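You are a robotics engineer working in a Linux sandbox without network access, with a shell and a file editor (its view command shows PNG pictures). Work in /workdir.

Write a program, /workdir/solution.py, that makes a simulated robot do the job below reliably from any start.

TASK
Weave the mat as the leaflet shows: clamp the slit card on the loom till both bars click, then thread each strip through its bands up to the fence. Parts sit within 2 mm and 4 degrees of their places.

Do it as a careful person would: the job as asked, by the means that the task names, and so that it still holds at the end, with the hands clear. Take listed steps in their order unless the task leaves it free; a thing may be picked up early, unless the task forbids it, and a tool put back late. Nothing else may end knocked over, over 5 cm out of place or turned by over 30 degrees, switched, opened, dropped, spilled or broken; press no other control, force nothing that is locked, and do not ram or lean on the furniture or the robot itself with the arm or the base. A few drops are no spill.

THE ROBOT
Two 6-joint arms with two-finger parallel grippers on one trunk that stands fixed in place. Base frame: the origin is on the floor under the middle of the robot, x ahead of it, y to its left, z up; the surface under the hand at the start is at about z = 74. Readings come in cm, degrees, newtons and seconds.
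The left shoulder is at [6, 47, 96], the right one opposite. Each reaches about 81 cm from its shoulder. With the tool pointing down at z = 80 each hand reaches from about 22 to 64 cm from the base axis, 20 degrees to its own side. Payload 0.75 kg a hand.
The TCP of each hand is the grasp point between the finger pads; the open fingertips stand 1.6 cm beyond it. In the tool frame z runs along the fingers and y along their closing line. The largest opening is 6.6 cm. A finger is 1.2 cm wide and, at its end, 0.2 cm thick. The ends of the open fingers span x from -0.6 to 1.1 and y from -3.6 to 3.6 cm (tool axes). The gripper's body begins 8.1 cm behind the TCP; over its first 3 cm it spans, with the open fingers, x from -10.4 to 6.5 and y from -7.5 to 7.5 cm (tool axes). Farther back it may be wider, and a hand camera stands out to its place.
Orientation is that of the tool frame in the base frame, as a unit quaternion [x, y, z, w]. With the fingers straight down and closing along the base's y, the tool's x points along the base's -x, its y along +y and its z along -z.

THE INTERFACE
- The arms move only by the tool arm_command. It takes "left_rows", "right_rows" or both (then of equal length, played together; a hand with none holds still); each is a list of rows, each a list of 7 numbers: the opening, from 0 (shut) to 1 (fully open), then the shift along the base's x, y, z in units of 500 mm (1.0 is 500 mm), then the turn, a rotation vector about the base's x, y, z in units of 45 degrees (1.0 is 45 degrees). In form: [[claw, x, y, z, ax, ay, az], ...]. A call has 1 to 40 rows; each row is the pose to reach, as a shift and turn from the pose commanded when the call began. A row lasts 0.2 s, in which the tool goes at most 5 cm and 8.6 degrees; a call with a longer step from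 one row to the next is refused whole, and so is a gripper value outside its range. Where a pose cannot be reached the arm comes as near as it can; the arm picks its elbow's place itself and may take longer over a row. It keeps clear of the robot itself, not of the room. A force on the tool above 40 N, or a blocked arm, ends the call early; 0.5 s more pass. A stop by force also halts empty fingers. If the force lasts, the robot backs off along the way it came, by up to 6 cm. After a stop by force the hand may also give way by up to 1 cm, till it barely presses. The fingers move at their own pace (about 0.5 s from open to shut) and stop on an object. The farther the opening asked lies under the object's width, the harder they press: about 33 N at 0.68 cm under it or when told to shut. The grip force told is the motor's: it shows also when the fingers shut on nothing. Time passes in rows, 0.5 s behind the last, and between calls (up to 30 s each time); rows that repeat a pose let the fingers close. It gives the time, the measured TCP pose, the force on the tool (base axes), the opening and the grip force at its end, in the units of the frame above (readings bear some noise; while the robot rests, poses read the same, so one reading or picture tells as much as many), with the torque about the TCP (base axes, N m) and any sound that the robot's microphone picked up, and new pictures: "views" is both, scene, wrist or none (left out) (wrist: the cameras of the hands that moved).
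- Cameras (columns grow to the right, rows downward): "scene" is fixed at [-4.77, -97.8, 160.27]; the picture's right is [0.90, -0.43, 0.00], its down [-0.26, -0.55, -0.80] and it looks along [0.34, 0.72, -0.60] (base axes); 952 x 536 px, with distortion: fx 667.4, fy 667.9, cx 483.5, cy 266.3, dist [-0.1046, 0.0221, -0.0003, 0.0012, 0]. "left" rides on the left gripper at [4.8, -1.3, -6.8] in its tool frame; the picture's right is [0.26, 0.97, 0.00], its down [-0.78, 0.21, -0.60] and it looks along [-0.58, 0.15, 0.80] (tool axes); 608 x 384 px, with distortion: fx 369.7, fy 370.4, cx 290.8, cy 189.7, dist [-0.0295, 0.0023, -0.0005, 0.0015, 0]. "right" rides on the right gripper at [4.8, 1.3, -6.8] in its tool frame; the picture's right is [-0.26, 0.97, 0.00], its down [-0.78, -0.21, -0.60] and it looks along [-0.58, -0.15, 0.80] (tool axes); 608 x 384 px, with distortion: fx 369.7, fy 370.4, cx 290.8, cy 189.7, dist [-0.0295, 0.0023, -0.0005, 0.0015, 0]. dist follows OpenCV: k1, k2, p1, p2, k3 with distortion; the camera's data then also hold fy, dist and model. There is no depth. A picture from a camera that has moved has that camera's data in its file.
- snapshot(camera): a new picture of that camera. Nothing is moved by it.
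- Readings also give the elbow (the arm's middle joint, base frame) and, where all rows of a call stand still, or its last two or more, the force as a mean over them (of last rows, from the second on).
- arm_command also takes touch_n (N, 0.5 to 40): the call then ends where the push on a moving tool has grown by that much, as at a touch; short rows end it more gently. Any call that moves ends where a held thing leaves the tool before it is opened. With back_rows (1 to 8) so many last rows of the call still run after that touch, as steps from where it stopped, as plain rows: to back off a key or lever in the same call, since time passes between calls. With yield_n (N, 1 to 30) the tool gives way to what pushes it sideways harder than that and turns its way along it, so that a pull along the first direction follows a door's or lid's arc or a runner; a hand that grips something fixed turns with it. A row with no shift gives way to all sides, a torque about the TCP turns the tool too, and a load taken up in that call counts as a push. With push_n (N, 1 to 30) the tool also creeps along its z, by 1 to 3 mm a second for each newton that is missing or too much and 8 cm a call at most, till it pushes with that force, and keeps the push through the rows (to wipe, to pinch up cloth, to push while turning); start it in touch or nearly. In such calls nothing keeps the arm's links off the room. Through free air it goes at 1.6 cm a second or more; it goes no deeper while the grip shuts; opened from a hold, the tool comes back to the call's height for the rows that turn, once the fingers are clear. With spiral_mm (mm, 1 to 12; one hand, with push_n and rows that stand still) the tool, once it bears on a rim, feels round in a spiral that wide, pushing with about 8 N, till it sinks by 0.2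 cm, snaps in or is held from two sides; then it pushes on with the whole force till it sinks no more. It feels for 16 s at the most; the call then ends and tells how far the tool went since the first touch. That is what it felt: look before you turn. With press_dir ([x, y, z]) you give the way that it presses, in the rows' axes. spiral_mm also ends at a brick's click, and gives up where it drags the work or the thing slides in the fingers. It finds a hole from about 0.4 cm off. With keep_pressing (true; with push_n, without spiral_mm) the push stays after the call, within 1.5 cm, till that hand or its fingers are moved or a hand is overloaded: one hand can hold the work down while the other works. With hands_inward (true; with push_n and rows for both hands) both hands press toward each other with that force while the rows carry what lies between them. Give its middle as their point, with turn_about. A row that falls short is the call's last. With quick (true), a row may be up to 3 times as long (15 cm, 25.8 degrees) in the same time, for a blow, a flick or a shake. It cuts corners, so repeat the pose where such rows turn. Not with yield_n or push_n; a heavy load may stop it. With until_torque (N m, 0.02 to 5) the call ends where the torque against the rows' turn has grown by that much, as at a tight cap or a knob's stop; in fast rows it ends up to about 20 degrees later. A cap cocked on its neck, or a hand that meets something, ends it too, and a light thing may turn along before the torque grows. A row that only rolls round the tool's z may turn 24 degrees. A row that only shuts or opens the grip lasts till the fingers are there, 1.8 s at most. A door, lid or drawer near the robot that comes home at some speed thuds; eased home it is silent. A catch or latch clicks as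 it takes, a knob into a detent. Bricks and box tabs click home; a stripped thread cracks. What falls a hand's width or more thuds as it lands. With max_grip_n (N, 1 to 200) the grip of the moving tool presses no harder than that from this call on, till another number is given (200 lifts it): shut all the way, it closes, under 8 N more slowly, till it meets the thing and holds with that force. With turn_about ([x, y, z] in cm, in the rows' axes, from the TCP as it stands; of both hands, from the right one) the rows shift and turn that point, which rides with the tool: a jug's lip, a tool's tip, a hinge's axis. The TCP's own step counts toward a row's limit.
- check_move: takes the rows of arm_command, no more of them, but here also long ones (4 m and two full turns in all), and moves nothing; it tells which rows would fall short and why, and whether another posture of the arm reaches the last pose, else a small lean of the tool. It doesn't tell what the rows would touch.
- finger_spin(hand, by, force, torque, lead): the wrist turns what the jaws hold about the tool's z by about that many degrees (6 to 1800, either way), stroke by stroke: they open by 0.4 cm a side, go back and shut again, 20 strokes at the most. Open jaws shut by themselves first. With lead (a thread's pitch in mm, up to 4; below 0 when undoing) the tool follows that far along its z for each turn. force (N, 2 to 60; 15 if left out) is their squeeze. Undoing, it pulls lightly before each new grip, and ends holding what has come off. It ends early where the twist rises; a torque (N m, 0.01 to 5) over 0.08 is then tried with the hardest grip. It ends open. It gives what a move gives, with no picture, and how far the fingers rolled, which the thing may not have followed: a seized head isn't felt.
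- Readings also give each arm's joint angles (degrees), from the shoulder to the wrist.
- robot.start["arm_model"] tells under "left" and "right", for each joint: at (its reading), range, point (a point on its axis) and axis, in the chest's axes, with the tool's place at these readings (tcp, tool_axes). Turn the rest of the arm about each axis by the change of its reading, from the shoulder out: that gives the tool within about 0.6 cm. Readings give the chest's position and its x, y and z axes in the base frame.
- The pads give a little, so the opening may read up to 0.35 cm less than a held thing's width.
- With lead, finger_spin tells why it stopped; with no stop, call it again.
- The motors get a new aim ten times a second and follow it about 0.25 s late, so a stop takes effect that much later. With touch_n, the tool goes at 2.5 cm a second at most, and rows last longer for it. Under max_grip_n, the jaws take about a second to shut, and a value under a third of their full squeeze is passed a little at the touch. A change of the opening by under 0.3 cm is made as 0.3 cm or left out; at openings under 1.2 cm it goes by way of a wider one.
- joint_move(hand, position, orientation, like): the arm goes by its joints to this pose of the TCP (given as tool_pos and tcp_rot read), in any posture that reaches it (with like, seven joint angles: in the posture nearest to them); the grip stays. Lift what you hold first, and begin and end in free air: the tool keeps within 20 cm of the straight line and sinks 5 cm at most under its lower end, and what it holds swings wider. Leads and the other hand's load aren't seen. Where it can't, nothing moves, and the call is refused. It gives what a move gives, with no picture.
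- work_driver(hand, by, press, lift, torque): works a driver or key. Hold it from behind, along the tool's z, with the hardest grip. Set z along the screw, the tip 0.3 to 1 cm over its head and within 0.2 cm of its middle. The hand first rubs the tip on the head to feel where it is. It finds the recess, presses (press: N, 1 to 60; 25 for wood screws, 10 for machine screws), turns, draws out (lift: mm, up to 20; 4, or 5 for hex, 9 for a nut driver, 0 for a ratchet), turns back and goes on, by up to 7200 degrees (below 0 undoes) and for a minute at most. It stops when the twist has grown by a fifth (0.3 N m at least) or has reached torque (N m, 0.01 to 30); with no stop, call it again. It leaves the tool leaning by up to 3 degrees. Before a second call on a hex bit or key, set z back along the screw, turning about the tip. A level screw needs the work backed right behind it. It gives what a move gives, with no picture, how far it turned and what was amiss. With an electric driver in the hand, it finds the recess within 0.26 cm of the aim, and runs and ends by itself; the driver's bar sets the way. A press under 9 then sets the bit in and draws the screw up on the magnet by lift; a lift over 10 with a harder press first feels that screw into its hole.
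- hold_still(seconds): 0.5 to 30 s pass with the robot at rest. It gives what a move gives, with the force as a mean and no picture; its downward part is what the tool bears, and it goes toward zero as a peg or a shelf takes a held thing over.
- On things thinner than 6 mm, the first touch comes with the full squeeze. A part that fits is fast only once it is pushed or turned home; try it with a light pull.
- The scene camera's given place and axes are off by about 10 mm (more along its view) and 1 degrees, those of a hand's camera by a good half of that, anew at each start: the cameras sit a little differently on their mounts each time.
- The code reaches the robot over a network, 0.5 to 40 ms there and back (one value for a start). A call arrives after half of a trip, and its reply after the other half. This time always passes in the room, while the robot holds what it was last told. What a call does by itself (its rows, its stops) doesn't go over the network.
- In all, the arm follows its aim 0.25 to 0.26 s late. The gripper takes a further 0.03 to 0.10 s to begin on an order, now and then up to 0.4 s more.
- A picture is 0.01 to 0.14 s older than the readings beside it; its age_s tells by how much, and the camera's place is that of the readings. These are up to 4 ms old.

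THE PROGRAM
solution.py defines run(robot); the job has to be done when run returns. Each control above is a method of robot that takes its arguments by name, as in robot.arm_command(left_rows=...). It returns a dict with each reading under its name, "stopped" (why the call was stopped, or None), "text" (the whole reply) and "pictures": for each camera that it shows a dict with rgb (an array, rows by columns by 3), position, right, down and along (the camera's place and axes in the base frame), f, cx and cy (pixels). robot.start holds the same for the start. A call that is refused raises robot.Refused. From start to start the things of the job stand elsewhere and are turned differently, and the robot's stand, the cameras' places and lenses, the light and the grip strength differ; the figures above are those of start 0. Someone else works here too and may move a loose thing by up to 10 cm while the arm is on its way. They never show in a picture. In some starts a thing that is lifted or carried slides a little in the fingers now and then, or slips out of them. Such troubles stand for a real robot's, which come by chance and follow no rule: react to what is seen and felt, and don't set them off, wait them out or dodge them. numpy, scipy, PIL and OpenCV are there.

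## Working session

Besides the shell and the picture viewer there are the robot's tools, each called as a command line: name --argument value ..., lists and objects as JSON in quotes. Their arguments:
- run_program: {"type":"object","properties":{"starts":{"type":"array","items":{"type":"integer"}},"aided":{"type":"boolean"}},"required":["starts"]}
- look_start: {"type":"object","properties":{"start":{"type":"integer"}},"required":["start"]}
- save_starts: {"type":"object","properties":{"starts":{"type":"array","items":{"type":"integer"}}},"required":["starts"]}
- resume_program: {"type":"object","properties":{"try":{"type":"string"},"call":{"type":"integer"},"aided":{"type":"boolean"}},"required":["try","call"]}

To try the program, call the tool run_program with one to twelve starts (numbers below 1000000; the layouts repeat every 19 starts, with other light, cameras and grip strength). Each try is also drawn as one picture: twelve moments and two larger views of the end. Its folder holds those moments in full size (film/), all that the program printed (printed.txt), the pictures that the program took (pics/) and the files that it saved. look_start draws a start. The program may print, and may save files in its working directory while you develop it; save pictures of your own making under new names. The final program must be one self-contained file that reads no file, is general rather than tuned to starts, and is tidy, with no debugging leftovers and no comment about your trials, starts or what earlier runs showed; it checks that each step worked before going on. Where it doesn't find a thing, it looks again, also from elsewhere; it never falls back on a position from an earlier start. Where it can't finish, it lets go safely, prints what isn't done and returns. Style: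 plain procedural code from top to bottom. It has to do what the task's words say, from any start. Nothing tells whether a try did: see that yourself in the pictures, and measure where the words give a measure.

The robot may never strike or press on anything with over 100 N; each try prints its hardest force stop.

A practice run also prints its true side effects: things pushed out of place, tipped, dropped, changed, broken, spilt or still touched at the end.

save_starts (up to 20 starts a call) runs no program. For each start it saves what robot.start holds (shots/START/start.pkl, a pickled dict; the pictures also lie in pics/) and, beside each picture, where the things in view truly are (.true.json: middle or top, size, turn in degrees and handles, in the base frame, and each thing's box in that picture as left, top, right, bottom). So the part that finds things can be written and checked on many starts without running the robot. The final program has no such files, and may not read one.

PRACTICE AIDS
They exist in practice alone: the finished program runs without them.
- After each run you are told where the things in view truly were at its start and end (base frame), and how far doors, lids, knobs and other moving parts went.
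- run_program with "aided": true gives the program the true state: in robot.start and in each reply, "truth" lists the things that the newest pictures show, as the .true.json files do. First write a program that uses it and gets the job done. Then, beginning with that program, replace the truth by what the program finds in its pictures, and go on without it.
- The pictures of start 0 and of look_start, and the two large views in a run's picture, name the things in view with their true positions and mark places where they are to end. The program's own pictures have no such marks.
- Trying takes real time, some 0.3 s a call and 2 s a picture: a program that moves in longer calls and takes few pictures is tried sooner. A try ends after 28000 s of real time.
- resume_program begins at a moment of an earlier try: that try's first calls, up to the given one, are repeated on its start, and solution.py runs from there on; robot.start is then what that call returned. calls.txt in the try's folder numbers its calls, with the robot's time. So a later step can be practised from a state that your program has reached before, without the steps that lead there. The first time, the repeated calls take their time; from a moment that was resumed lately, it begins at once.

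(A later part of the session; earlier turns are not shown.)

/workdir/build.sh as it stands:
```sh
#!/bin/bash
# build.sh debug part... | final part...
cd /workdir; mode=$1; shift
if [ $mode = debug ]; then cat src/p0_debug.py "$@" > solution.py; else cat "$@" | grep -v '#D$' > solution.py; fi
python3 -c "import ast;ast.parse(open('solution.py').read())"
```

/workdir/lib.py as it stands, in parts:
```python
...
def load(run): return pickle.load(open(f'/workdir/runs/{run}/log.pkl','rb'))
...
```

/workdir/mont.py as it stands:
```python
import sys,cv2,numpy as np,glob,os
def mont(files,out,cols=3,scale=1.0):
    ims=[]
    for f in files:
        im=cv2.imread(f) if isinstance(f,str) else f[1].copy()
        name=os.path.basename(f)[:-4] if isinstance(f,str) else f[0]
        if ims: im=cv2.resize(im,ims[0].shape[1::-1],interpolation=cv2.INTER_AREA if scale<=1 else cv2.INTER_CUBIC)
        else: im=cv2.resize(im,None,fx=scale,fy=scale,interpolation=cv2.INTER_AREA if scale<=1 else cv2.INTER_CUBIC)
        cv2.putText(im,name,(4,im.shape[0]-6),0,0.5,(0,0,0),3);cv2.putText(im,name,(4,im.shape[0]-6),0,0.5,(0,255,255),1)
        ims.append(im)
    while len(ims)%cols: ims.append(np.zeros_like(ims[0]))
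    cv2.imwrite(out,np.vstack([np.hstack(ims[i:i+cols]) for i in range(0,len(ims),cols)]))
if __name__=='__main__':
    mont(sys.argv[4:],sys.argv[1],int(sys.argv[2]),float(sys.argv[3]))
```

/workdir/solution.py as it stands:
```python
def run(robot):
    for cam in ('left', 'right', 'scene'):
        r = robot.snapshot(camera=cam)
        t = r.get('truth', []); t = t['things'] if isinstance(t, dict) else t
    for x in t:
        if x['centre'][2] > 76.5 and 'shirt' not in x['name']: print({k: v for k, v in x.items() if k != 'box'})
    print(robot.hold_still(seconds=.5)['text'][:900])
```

resume_program --try "020_start205" --call 262 --aided true

```text
start 205: the program ran to its end; ended at 587 s after 4 calls; force stops 0; side effects: wv strip3 is still touched; picture: runs/022_start205/film.png
truly, at the start (base frame, cm): slit card middle [50.5, 14.6, 75.9], turned -88.0 degrees; red card strip middle [51.4, -27.6, 75.9], turned -88.0 degrees; blue card strip middle [34.7, -28.4, 75.9], turned 96.0 degrees; yellow card strip middle [61.0, -27.6, 75.9], turned -92.0 degrees; red card strip middle [41.8, -27.6, 75.9], turned -88.0 degrees; blue card strip middle [29.0, -26.6, 75.0], turned 89.0 degrees; yellow card strip middle [46.6, -27.6, 75.9], turned -92.0 degrees; clamp bar middle [69.9, 20.4, 75.6], turned -157.0 degrees; clamp bar middle [66.0, -27.4, 75.6], turned -87.0 degrees; weaving loom middle [50.5, -6.9, 76.9], turned -90.0 degrees; weaving board middle [61.5, -6.4, 74.4], turned -90.0 degrees; yellow painting t-shirt middle [63.2, -47.5, 79.2], its own corners (two of the hem, then the upper outer ends) [[74.2, -45.0, 79.5], [73.9, -52.5, 78.9], [66.0, -54.2, 79.1], [66.2, -41.2, 79.2]], the middle of its top edge [74.3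, -47.3, 79.1], 28% lying open; folded yellow t-shirt middle [64.0, -48.4, 77.1], turned -89.0 degrees
truly, at the end (base frame, cm): slit card middle [50.5, -6.3, 78.7], turned -90.0 degrees; red card strip middle [51.4, -27.6, 75.9], turned -88.0 degrees; blue card strip middle [34.7, -28.4, 75.9], turned 96.0 degrees; yellow card strip middle [61.0, -27.6, 75.9], turned -92.0 degrees; red card strip middle [44.4, -19.5, 78.8], turned -91.0 degrees; blue card strip middle [29.0, -26.6, 75.0], turned 89.0 degrees; yellow card strip middle [46.6, -27.6, 75.9], turned -92.0 degrees; clamp bar middle [41.9, -6.3, 78.6], turned 90.0 degrees; clamp bar middle [59.1, -6.4, 78.6], turned -90.0 degrees; weaving loom middle [50.5, -6.9, 76.9], turned -90.0 degrees; yellow painting t-shirt middle [63.2, -47.5, 79.2], its own corners (two of the hem, then the upper outer ends) [[74.2, -45.0, 79.5], [73.9, -52.5, 78.9], [66.0, -54.2, 79.1], [66.2, -41.2, 79.2]], the middle of its top edge [74.3, -47.3, 79.1], 28% lying open; weaving board middle [61.5, -6.4, 74.4], turned -90.0 degrees; folded yellow t-shirt middle [64.0, -48.4, 77.1], turned -89.0 degrees; folded yellow t-shirt middle [65.0, -48.0, 75.0], turned -91.0 degrees; mat leaflet middle [79.9, -6.4, 88.2], turned -90.0 degrees; white wavy ring middle [59.0, -66.8, 74.5], turned -38.0 degrees
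{'name': 'slit card', 'centre': [50.5, -6.3, 78.7], 'size': [14.0, 22.4, 2.0], 'yaw': -90.0, 'tilt': 0, 'foot_top_z': [77.7, 79.7]}
{'name': 'red card strip', 'centre': [44.4, -19.5, 78.8], 'size': [16.4, 1.7, 2.0], 'yaw': -91.0, 'tilt': 5, 'foot_top_z': [77.5, 80.2]}
{'name': 'clamp bar', 'centre': [41.9, -6.3, 78.6], 'size': [13.2, 1.6, 1.4], 'yaw': 90.0, 'tilt': 0, 'foot_top_z': [77.9, 79.3]}
{'name': 'clamp bar', 'centre': [59.1, -6.4, 78.6], 'size': [13.2, 1.6, 1.4], 'yaw': -90.0, 'tilt': 0, 'foot_top_z': [77.9, 79.3]}
{'name': 'weaving loom', 'centre': [50.5, -6.9, 76.9], 'size': [20.0, 24.0, 4.1], 'yaw': -90.0, 'tilt': 0, 'foot_top_z': [74.9, 79.0]}
{'name': 'mat leaflet', 'centre': [79.9, -6.4, 88.2], 'size': [42.0, 19.3, 26.5], 'yaw': -90.0, 'tilt': 0, 'foot_top_z': [74.9, 101.4]}
time: 587.1
left_tool_pos: [33.65, -7.98, 92.5]
left_tcp_rot: [0.223, 0.93, -0.223, 0.188]
left_contact_force: [-2.1, 4.1, 0.4]
left_mean force: [-2.0, 3.64, 0.47]
left_wrist_torque: [0.05, 0.03, 0.04]
left_finger_gap: 6.58
left_finger_force: 0.1
left_joint angles: [63.3, 33.8, 0.0, 72.8, 0.1, 39.6, 36.3]
left_elbow: [15.7, 27.68, 117.6]
right_tool_pos: [44.56, -27.73, 79.32]
right_tcp_rot: [0.029, 0.999, 0.004, 0.031]
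right_contact_force: [4.1, -2.5, -0.1]
right_mean force: [4.42, -3.54, 0.0]
right_wrist_torque: [0.17, 0.0, 0.04]
right_finger_gap: 0.04
right_finger_force: 33.1
right_joint angles: [27.2, 28.8, 0.0, 103.3, -1.9, 44.4, 31.7]
right_elbow: [23.49, -38.01, 119.39]
chest position: [-0.01, -0.02, 95.99]
chest axes: [[1.0, 0.0, 0.0], [0.0, 1.0, 0.0001], [0.0, -0.0001, 1.0]]
```

```bash
cd /workdir; export OPENBLAS_NUM_THREADS=1; grep -E " right \[|pick red|in hand|HELD" runs/021_start205/said.txt | grep -v settle | cut -c1-150; cat t25.py; python3 - <<'E'
from lib import *
L=load('021_start205')
import re
ns=[int(x) for x in re.findall(r'#(\d+) slide',open('runs/021_start205/said.txt').read())]
for e in L:
    if 'r' in e and e['n'] in ns[3:4]+ns[-5:-4]:
        t=e['r']['truth']; t=t['things'] if isinstance(t,dict) else t
        print(e['n'],e['r']['right_tool_pos'],e['r']['right_tcp_rot'],[(x['tilt'],x['foot_top_z']) for x in t if 'red' in x['name'] and x['centre'][2]>77])
E
```

```text
  55.8 #24 right [0.24, 0.31, -0.03, -0.55, -0.77, -1.85] [0.43, 0.12, 0.09, 0.39, 0.03, 0.0] [51.13, -6.06, 77.55, -0.03, 0.03, 0.24]
 272.5 #70 in hand [-0.01, -0.05, -0.17, -0.49, 0.17, -0.1] 0.03
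 341.7 #116 in hand [0.09, -0.01, 0.02, 0.08, -1.44, 0.22] 1.48
 440.5 #182 in hand [-0.0, 0.05, -0.17, 0.32, 0.21, -0.08] 1.48
 532.6 #230 pick red 1 right 0.1 lean 0.0 [0.0, -8.12] roll 0.0
 548.1 #240 in hand [-0.01, -0.02, 0.07, -0.09, 0.76, 0.15] 0.03
 639.4 #296 pick red 2 right 0.1 lean 0.0 [0.0, -8.12] roll 0.0
 654.5 #306 in hand [0.09, -0.04, -0.0, -0.19, 1.36, 0.02] 0.03
import sys,re
from lib import *
# true tilt of each strip before the grip, after the lift and at the entry, with the believed roll in the hand
for run in sys.argv[1:]:
    L={e['n']:e['r']['truth'] for e in load(run) if 'r' in e and e['r'].get('truth')}
    def tilt(n,col):
        for k in (n,n-1,n-2):
            if k in L:
                t=L[k]; t=t['things'] if isinstance(t,dict) else t
                c=[x for x in t if col in x['name'] and 'strip' in x['name'] and x['centre'][2]>77.5]
                if c: return min(c,key=lambda x:x['centre'][1])['tilt']
    lines=open(f'runs/{run}/said.txt').read().split('\n'); out=[]; cur=None
    for l in lines:
        m=re.search(r'#(\d+) pick ((red|blue|yellow) \d) \w+ \S+ lean (\S+)',l)
        if m: cur=dict(name=m.group(2),col=m.group(3),lean=m.group(4),held=0); out.append(cur)
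        if ' pick bar' in l or ' pick card' in l: cur=None
        if cur is None: continue
        m=re.search(r'#(\d+) in hand (\[.*\])',l)
        if m: cur['roll']=eval(m.group(2))[4]; cur['lift']=tilt(int(m.group(1))-1,cur['col'])
        m=re.search(r'#(\d+) slide',l)
        if m and 'entry' not in cur: cur['entry']=tilt(int(m.group(1))-1,cur['col'])
        cur['held']+='HELD' in l
    print(run[1:],' | '.join('%s L%.0f b%.0f t%s>%s%s'%(c['name'][0],float(c['lean']),c['roll'],c['lift'],c['entry'],' H%d'%c['held'] if c['held'] else '') for c in out if 'entry' in c))
250 [44.48, -28.32, 79.88] [0.023, 1.0, 0.002, 0.008] [(0, [77.8, 79.9])]
328 [51.85, -18.03, 79.93] [0.019, 1.0, 0.004, 0.004] [(0, [77.8, 79.8]), (2, [77.8, 79.9])]
```

```bash
cd /workdir && ls && ./build.sh final src/p[1-9]*.py && wc -l solution.py src/*.py
```

```text
am1.py
am2.py
am3.py
am4.py
build.sh
crop.py
dev
ed.py
fake.py
fing.py
fing2.py
fing3.py
fing4.py
fing5.py
fits.py
geo1.py
geo2.py
geo3.py
last.py
lib.py
log.pkl
m1.py
m2.py
miss.py
mkres.py
mont.py
moves.py
my
pics
refit.py
runs
shots
show_truth.py
solution.py
src
start0
t1.py
t10.py
t11.py
t12.py
t13.py
t14.py
t15.py
t16.py
t17.py
t18.py
t19.py
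t2.py
t20.py
t21.py
t22.py
t23.py
t24.py
t25.py
t26.py
t27.py
t28.py
t29.py
t3.py
t30.py
t31.py
t32.py
t33.py
t34.py
t3b.py
t4.py
t5.py
t6.py
t7.py
t8.py
t9.py
tr.py
tr2.py
zoom.py
  1563 solution.py
    23 src/p0_debug.py
    66 src/p1_frames.py
   142 src/p2_shapes.py
   185 src/p3_edges.py
   154 src/p4_state.py
   151 src/p5_arms.py
   159 src/p6_plan.py
   179 src/p7_find.py
   192 src/p8_handle.py
   366 src/p9_task.py
    15 src/x10.py
    38 src/x11.py
    32 src/x4.py
    26 src/x5.py
    17 src/x6.py
    42 src/x7.py
    29 src/x8.py
    20 src/x9.py
    46 src/x_common.py
    88 src/x_common2.py
    18 src/xr.py
  3551 total
```

```bash
cd /workdir && cat src/p1_frames.py src/p2_shapes.py src/p4_state.py
```

```text
"""Weaves the card mat: card onto the pegs, two bars clicked on, six strips threaded up to the fence.

Lengths are in cm and angles in radians. A pose is a 4 x 4 matrix.
"""
import cv2
import numpy as np
from scipy.spatial.transform import Rotation

HANDS = ('left', 'right')
OTHER = {'left': 'right', 'right': 'left'}
DEG = np.pi / 180
RNG = np.random.default_rng(0)


# ---------------------------------------------------------------- poses

def unit(v):
    v = np.asarray(v, float)
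    return v / np.linalg.norm(v, axis=-1, keepdims=True)


def frame(position, axes=np.eye(3)):
    T = np.eye(4)
    T[:3, :3], T[:3, 3] = axes, position
    return T


def shift(x=0, y=0, z=0):
    return frame([x, y, z])


def turn(axis, angle):
    i, j = {'x': (1, 2), 'y': (2, 0), 'z': (0, 1)}[axis]
    T = np.eye(4)
    T[i, i] = T[j, j] = np.cos(angle)
    T[j, i] = np.sin(angle)
    T[i, j] = -T[j, i]
    return T


def inv(T):
    return frame(-T[:3, :3].T @ T[:3, 3], T[:3, :3].T)


def step(d):
    """The motion with shift d[:3] and rotation vector d[3:]."""
    return frame(d[:3], cv2.Rodrigues(np.array(d[3:], float))[0])


def twist(T):
    """Shift and rotation vector of a motion."""
    return np.r_[T[:3, 3], Rotation.from_matrix(T[:3, :3]).as_rotvec()]


def apply(T, points):
    return np.asarray(points, float) @ T[:3, :3].T + T[:3, 3]


def adjoint(T):
    """Carries a small motion from frame T into the frame that T is given in."""
    A, (x, y, z) = np.zeros((6, 6)), T[:3, 3]
    A[:3, :3] = A[3:, 3:] = T[:3, :3]
    A[:3, 3:] = np.array([[0, -z, y], [z, 0, -x], [-y, x, 0]]) @ T[:3, :3]
    return A


# ---------------------------------------------------------------- shapes of the things
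# The loom's origin is on its top, amid the pegs, with y towards the fence. Each part has its
# origin in the middle of its underside, and the loom's axes when it is in its place.

TABLE_Z, BOARD_THICKNESS, LOOM_HEIGHT = 74., .9, 2.8
PEG_X, PEG_Y, PEG_HEIGHT = 8.6, 5., 1.3
PEGS = [(x, y) for x in (-PEG_X, PEG_X) for y in (-PEG_Y, PEG_Y)]
LANE_PITCH, PLATE_HEIGHT, PLATE_START, BANDS_START, FENCE_Y = 2.4, .21, -10.5, -7., 8.25
LANES = {'red': (0, 3), 'blue': (1, 4), 'yellow': (2, 5)}
STOCK, CARD_HALF, BAR_HEIGHT, STRIP_HALF, TAB_HEIGHT = .15, 11.2, 1.4, 8.2, 2.04

COLOURS = {
    'table': (75, 73, 72), 'board': (125, 165, 135), 'wood': (235, 195, 130), 'wood side': (130, 98, 45),
    'walnut': (140, 95, 65), 'walnut side': (70, 45, 28), 'line': (235, 220, 195), 'brass': (175, 110, 20),
    'card': (235, 232, 226), 'card tab': (175, 172, 165), 'slit': (40, 40, 36), 'hole': (140, 150, 110),
    'red': (220, 80, 85), 'blue': (90, 145, 215), 'yellow': (240, 215, 95),
    'red tab': (140, 25, 30), 'blue tab': (25, 60, 125), 'yellow tab': (180, 140, 25),
    'leaflet': (215, 210, 200), 'finger': (38, 35, 30), 'unknown': (100, 100, 100)}
MATERIALS = list(COLOURS)
UNKNOWN = MATERIALS.index('unknown')
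STUFF = np.array([material.split()[0] for material in MATERIALS])
WELL_LIT = np.array([not material.endswith('side') for material in MATERIALS])


def flat(outline, z):
    return [(x, y, z) for x, y in outline]


def rect(x0, x1, y0, y1):
    return [(x0, y0), (x1, y0), (x1, y1), (x0, y1)]


def circle(x, y, radius, corners=8):
    radius /= np.cos(np.pi / corners)
    return [(x + radius * np.cos(a), y + radius * np.sin(a)) for a in np.arange(corners) * 2 * np.pi / corners]


def walls(low, high, material):
    return [([low[i - 1], low[i], high[i], high[i - 1]], material) for i in range(len(low))]


def prism(outline, z0, z1, top, side):
    return [(flat(outline, z1), top)] + walls(flat(outline, z0), flat(outline, z1), side)


def lane_x(lane):
    return (lane - 2.5) * LANE_PITCH


def board_faces():
    """The board is drawn a little low, so that it never hides what lies on it or hangs over its edge."""
    leaflet = [(19.75, 21, 0), (19.75, -21, 0), (39, -21, 26.5), (39, 21, 26.5)]
    return [(flat(rect(-18, 40, -30, 30), -1.5), 'board'), (leaflet, 'leaflet')]


def loom_faces():
    outline = rect(-11.98, 11.98, -10.54, 9.48)
    faces = prism(outline, -2.4, 0, 'wood', 'wood side') + walls(flat(outline, -3), flat(outline, -2.4), 'unknown')
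    faces += prism(rect(-7.4, 7.4, PLATE_START, -7.14), 0, PLATE_HEIGHT, 'walnut', 'walnut')
    faces += prism(rect(-7.4, 7.4, 7.14, FENCE_Y), 0, PLATE_HEIGHT, 'walnut', 'walnut')
    faces += prism(rect(-7.4, 7.4, FENCE_Y, 9.36), 0, .93, 'walnut', 'walnut side')
    for x in np.arange(-3, 4) * LANE_PITCH:
        faces.append((flat(rect(x - .088, x + .088, -10.4, -7.22), PLATE_HEIGHT + .005), 'line'))
    for x, y in PEGS:
        foot, neck, tip = (flat(circle(x, y, r), z) for r, z in ((.255, 0), (.255, 1.09), (.127, PEG_HEIGHT)))
        faces += walls(foot, neck, 'brass') + walls(neck, tip, 'brass') + [(tip, 'brass')]
    return faces


def card_faces():
    faces = [(flat(rect(-CARD_HALF, CARD_HALF, BANDS_START, -BANDS_START), STOCK), 'card')]
    faces += [(flat(circle(x, y, .335), STOCK + .005), 'hole') for x, y in PEGS]
    for x in (-CARD_HALF, CARD_HALF - STOCK):
        faces += prism(rect(x, x + STOCK, -1.6, 1.6), 0, TAB_HEIGHT, 'card tab', 'card tab')
    arch, mouth = [(-1.48, STOCK), (-.92, .6), (.92, .6), (1.48, STOCK)], [(-1.6, STOCK), (1.6, STOCK), (.94, .56), (-.94, .56)]
    for lane in range(6):
        x = lane_x(lane)
        for y in BANDS_START + 2 * np.arange(1 - lane % 2, 7, 2):
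            faces += walls([(x + u, y, z) for u, z in arch], [(x + u, y + 2, z) for u, z in arch], 'card')[1:]
            faces += [([(x + u, y, z) for u, z in mouth], 'slit'), ([(x + u, y + 2, z) for u, z in mouth[::-1]], 'slit')]
    return faces


def bar_faces():
    return (prism(rect(-.8, .8, -6.6, 6.6), 0, BAR_HEIGHT, 'walnut', 'walnut side')
            + [(flat(circle(0, y, .33), BAR_HEIGHT + .005), 'slit') for y in (-PEG_Y, PEG_Y)])


def strip_faces(colour):
    end, side = STRIP_HALF, .84
    outline = [(-side, -end), (side, -end), (side, end - .89), (.3, end), (-.3, end), (-side, end - .89)]
    tab = prism(rect(-side, side, -end, STOCK - end), 0, TAB_HEIGHT, colour + ' tab', colour + ' tab')
    return prism(outline, .11, .18, colour, colour) + tab


def finger_faces(gap):
    """Both fingers in the tool's frame; their roots only hide what is behind them."""
    a, b, a2, b2 = (.9, 0, 1.6), (-.092, 0, 1.577), (.9, .177, 1.6), (-.092, .177, 1.577)
    c, d, e, f = (2.086, 2.83, -4.4), (-2.25, .595, -4.4), (2., .595, -4.4), (-2.25, 2.83, -4.4)
    blade = [[a, b, d], [a, d, e], [a, e, c], [a, c, a2], [a2, c, f, b2], [b, b2, f, d], [a, a2, b2, b]]
    root = [(-3., -4.), (-3., -8.), (3., -8.), (3., -5.5), (2.4, -4.1)]
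    inner, outer = ([(x, y, z) for x, z in root] for y in (.45, 3.4))
    faces = [(face, 'finger') for face in blade] + walls(outer, inner, 'unknown') + [(inner, 'unknown')]
    return [([(x - .06, side * (y + gap / 2), z) for x, y, z in face[::side]], material)
            for side in (1, -1) for face, material in faces]


def build(faces, spacing=.3):
    """A model from convex faces (corners anticlockwise from outside), with points along their edges."""
    corners = [np.array(face, float) for face, _ in faces]
    a, b = np.vstack(corners), np.vstack([np.roll(face, -1, 0) for face in corners])
    owner = np.repeat(np.arange(len(faces)), [len(face) for face in corners])
    length = np.linalg.norm(b - a, axis=1)
    count = np.maximum(1, np.round(length / spacing)).astype(int)
    edge = np.repeat(np.arange(len(a)), count)
    share = np.concatenate([(np.arange(n) + .5) / n for n in count])
    return dict(a=a, b=b, first=np.searchsorted(owner, np.arange(len(faces))),
                normal=unit([np.cross(face, np.roll(face, -1, 0)).sum(0) for face in corners]),
                material=np.array([MATERIALS.index(material) for _, material in faces]),
                points=a[edge] + share[:, None] * (b - a)[edge], along=unit(b - a)[edge],
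                face=owner[edge], size=(length / count)[edge])


def kind(name):
    return name.split()[0]


def shape_of(name):
    """A thing's model, with the boxes (low and high corner) that the hands keep out of."""
    if name == 'loom':
        pegs = [((x - .3, y - .3, 0), (x + .3, y + .3, PEG_HEIGHT)) for x, y in PEGS]
        return dict(build(loom_faces()), boxes=[((-12, -10.6, -3), (12, 9.5, .1)), ((-7.4, FENCE_Y, 0), (7.4, 9.4, 1))] + pegs)
    if name == 'card':
        tabs = [((x, -1.6, 0), (x + STOCK, 1.6, TAB_HEIGHT)) for x in (-CARD_HALF, CARD_HALF - STOCK)]
        return dict(build(card_faces()), boxes=[((-CARD_HALF, -7, 0), (CARD_HALF, 7, STOCK)), ((-6.5, -7, 0), (6.5, 7, .6))] + tabs)
    if kind(name) == 'bar':
        return dict(build(bar_faces()), boxes=[((-.8, -6.6, 0), (.8, 6.6, BAR_HEIGHT))])
    corner = (-.84, -STRIP_HALF, 0)
    return dict(build(strip_faces(kind(name))),
                boxes=[(corner, (.84, STRIP_HALF, STOCK)), (corner, (.84, STOCK - STRIP_HALF, TAB_HEIGHT))])


# ---------------------------------------------------------------- arm geometry
# Six joints: waist, shoulder, elbow, forearm roll, wrist pitch, wrist roll. Poses are from the shoulder.

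SHOULDER = {'left': shift(6, 47, 96), 'right': shift(6, -47, 96)}
UPPER_ARM, FOREARM, HAND_LENGTH, WRIST_REACH = (5.955, 30.), 30., 19.975, 60.2
LINKS = [(np.eye(4), 'z'), (np.eye(4), 'y'), (shift(UPPER_ARM[0], 0, UPPER_ARM[1]), 'y'),
         (shift(FOREARM), 'x'), (np.eye(4), 'y'), (np.eye(4), 'x')]
FLANGE = turn('y', np.pi / 2) @ shift(z=HAND_LENGTH)
JOINT_LOW, JOINT_HIGH = DEG * np.array([[-170, -100, -80, -168, 10, -172], [170, 69, 86, 168, 123, 172]])


def link_poses(q):
    """The pose of each link, and last that of the tool."""
    poses = [np.eye(4)]
    for (link, axis), angle in zip(LINKS, q):
        poses.append(poses[-1] @ link @ turn(axis, angle))
    return poses[1:] + [poses[-1] @ FLANGE]


def joint_motions(poses):
    """The motion of the tool, in its own frame, for a turn of each joint."""
    back = inv(poses[6])
    return np.array([adjoint(back @ T)[:, 3 + 'xyz'.index(axis)] for T, (_, axis) in zip(poses, LINKS)]).T


def joints_for(T, offsets):
    """What joints with these offsets read at a tool pose, or at the nearest one, and the reach that is left."""
    wrist = T[:3, 3] - HAND_LENGTH * T[:3, 2]
    upper, crank, distance = np.hypot(*UPPER_ARM), np.arctan2(*UPPER_ARM), min(np.linalg.norm(wrist), WRIST_REACH)
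    rise = np.arccos(min((upper ** 2 + distance ** 2 - FOREARM ** 2) / (2 * upper * distance), 1))
    waist, wanted = np.arctan2(wrist[1], wrist[0]), np.arccos(unit(wrist)[2]) - rise - crank
    shoulder = min(wanted, JOINT_HIGH[1] + offsets[1])
    x, _, z = apply(inv(turn('z', waist) @ turn('y', shoulder) @ LINKS[2][0]), wrist)
    elbow = np.arctan2(-z, x)
    M = turn('y', -shoulder - elbow) @ turn('z', -waist) @ T @ turn('y', -np.pi / 2)
    q = np.array([waist, shoulder, elbow, np.arctan2(M[1, 0], -M[2, 0]), np.arccos(np.clip(M[0, 0], -1, 1)),
                  np.arctan2(M[0, 1], M[0, 2])]) - offsets
    to_limit = np.min([q - JOINT_LOW, JOINT_HIGH - q]) + shoulder - wanted
    return np.clip(q, JOINT_LOW, JOINT_HIGH), min(WRIST_REACH - np.linalg.norm(wrist), 25 * to_limit)


# ---------------------------------------------------------------- what is known, and how well
# One Kalman filter holds the errors of both arms, the mounts of the cameras and the poses of all things.

POSE, PARENT, SLOT, MODEL, PLACED = {}, {}, {}, {}, {}
COV = np.zeros((132, 132))
JOINTS, GAP = {}, {}
SHAPE_ERROR = np.diag([.015, .015, .025, .002, .002, .001]) ** 2


def declare(name, value, sigma, parent=None):
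    """Begins, or begins anew, the estimate of a pose or of an arm's six joint offsets."""
    slot = SLOT.setdefault(name, slice(6 * len(SLOT), 6 * len(SLOT) + 6))
    POSE[name], PARENT[name] = value, parent
    COV[slot] = COV[:, slot] = 0
    loosen(name, sigma)


def loosen(name, sigma, about=np.eye(4)):
    """Allows for a motion of that size, in the given frame, which nobody has seen."""
    A = adjoint(about) * sigma
    COV[SLOT[name], SLOT[name]] += A @ A.T


def locate(name):
    """A pose in the base frame, and how it moves with the filter's state."""
    if name is None:
        return np.eye(4), np.zeros((6, len(COV)))
    T, J = locate(PARENT[name])
    local, own = POSE[name], np.eye(6)
    if name.endswith(' arm'):
        poses = link_poses(JOINTS[name.split()[0]] + POSE[name])
        local, own = poses[6], joint_motions(poses)
    J = adjoint(inv(local)) @ J
    J[:, SLOT[name]] += own
    return T @ local, J


def relate(name, viewer):
    (T, J), (V, JV) = locate(name), locate(viewer)
    T = inv(V) @ T
    return T, J - adjoint(inv(T)) @ JV


def where(name, viewer=None):
    return relate(name, viewer)[0]


def attach(name, parent):
    """From now on the thing moves with that parent."""
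    POSE[name], J = relate(name, parent)
    PARENT[name] = parent
    F = np.eye(len(COV))
    F[SLOT[name]] = J
    COV[:] = F @ COV @ F.T


def correct(name, viewer, info, pull):
    """Takes in evidence about the pose of one thing as seen from another."""
    before, expected, change = dict(POSE), where(name, viewer), np.zeros(len(COV))
    for _ in range(3):
        T, J = relate(name, viewer)
        gain = COV @ J.T @ np.linalg.inv(np.eye(6) + info @ J @ COV @ J.T)
        change = gain @ (pull + info @ (J @ change - twist(inv(expected) @ T)))
        for key, slot in SLOT.items():
            POSE[key] = before[key] + change[slot] if key.endswith(' arm') else before[key] @ step(change[slot])
    COV[:] -= gain @ info @ J @ COV
    COV[:] = (COV + COV.T) / 2


def scene_in(view, without):
    return [(MODEL[name], where(name, view['camera'])) for name in MODEL if name != without]


def measure(view, name, tries):
    """The best fit of a thing's shape near its expected pose."""
    T, J = relate(name, view['camera'])
    case, fits = (view, MODEL[name], T, 2 * J @ COV @ J.T + 30 * SHAPE_ERROR, scene_in(view, name)), []
    while len(fits) <= tries and not any(fit['share'] > .9 or fit['due'] == 0 for fit in fits):
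        fits.append(fit_pose(*case, narrow_down(*case) if fits else np.zeros(6)))
        fits[-1]['drawn'] = DEBUG.pop('fit', None)  #D
    return max(fits, key=merit)


def merit(fit):
    return fit['share'] ** 3 * fit['length']


def accept(view, name, fit):
    """Takes in a fit. If it is far from what was expected, the thing has moved, not the camera.

    The roll of a strip in the other hand is left alone: with its tab hidden, only its blurred width would tell.
    """
    J, error = relate(name, view['camera'])[1], SHAPE_ERROR.copy()
    error[4, 4] += kind(name) in LANES and PARENT[name] == OTHER[PARENT[view['camera']]]
    surprise = fit['d'] @ np.linalg.solve(J @ COV @ J.T + 4 * error, fit['d'])
    note_fit(view, name, dict(fit, surprise=surprise), True)  #D
    if surprise > 40:
        say('surprise', name, surprise, fit['d'][:3], fit['d'][3:] / DEG, fit['share'])  #D
        loosen('loom' if name == 'card' and name in PLACED else name, fit['d'])
    soften = np.linalg.inv(np.eye(6) + fit['info'] @ error)
    correct(name, view['camera'], soften @ fit['info'], soften @ fit['pull'])


def track(view, name, tries=2, share=.62):
    """Corrects the estimates by a thing's edges in the view; tells whether the thing was seen."""
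    fit = measure(view, name, tries)
    seen = fit['share'] > share and fit['length'] > 80
    if seen:
        accept(view, name, fit)
    else: note_fit(view, name, fit, seen)  #D
    return seen
```

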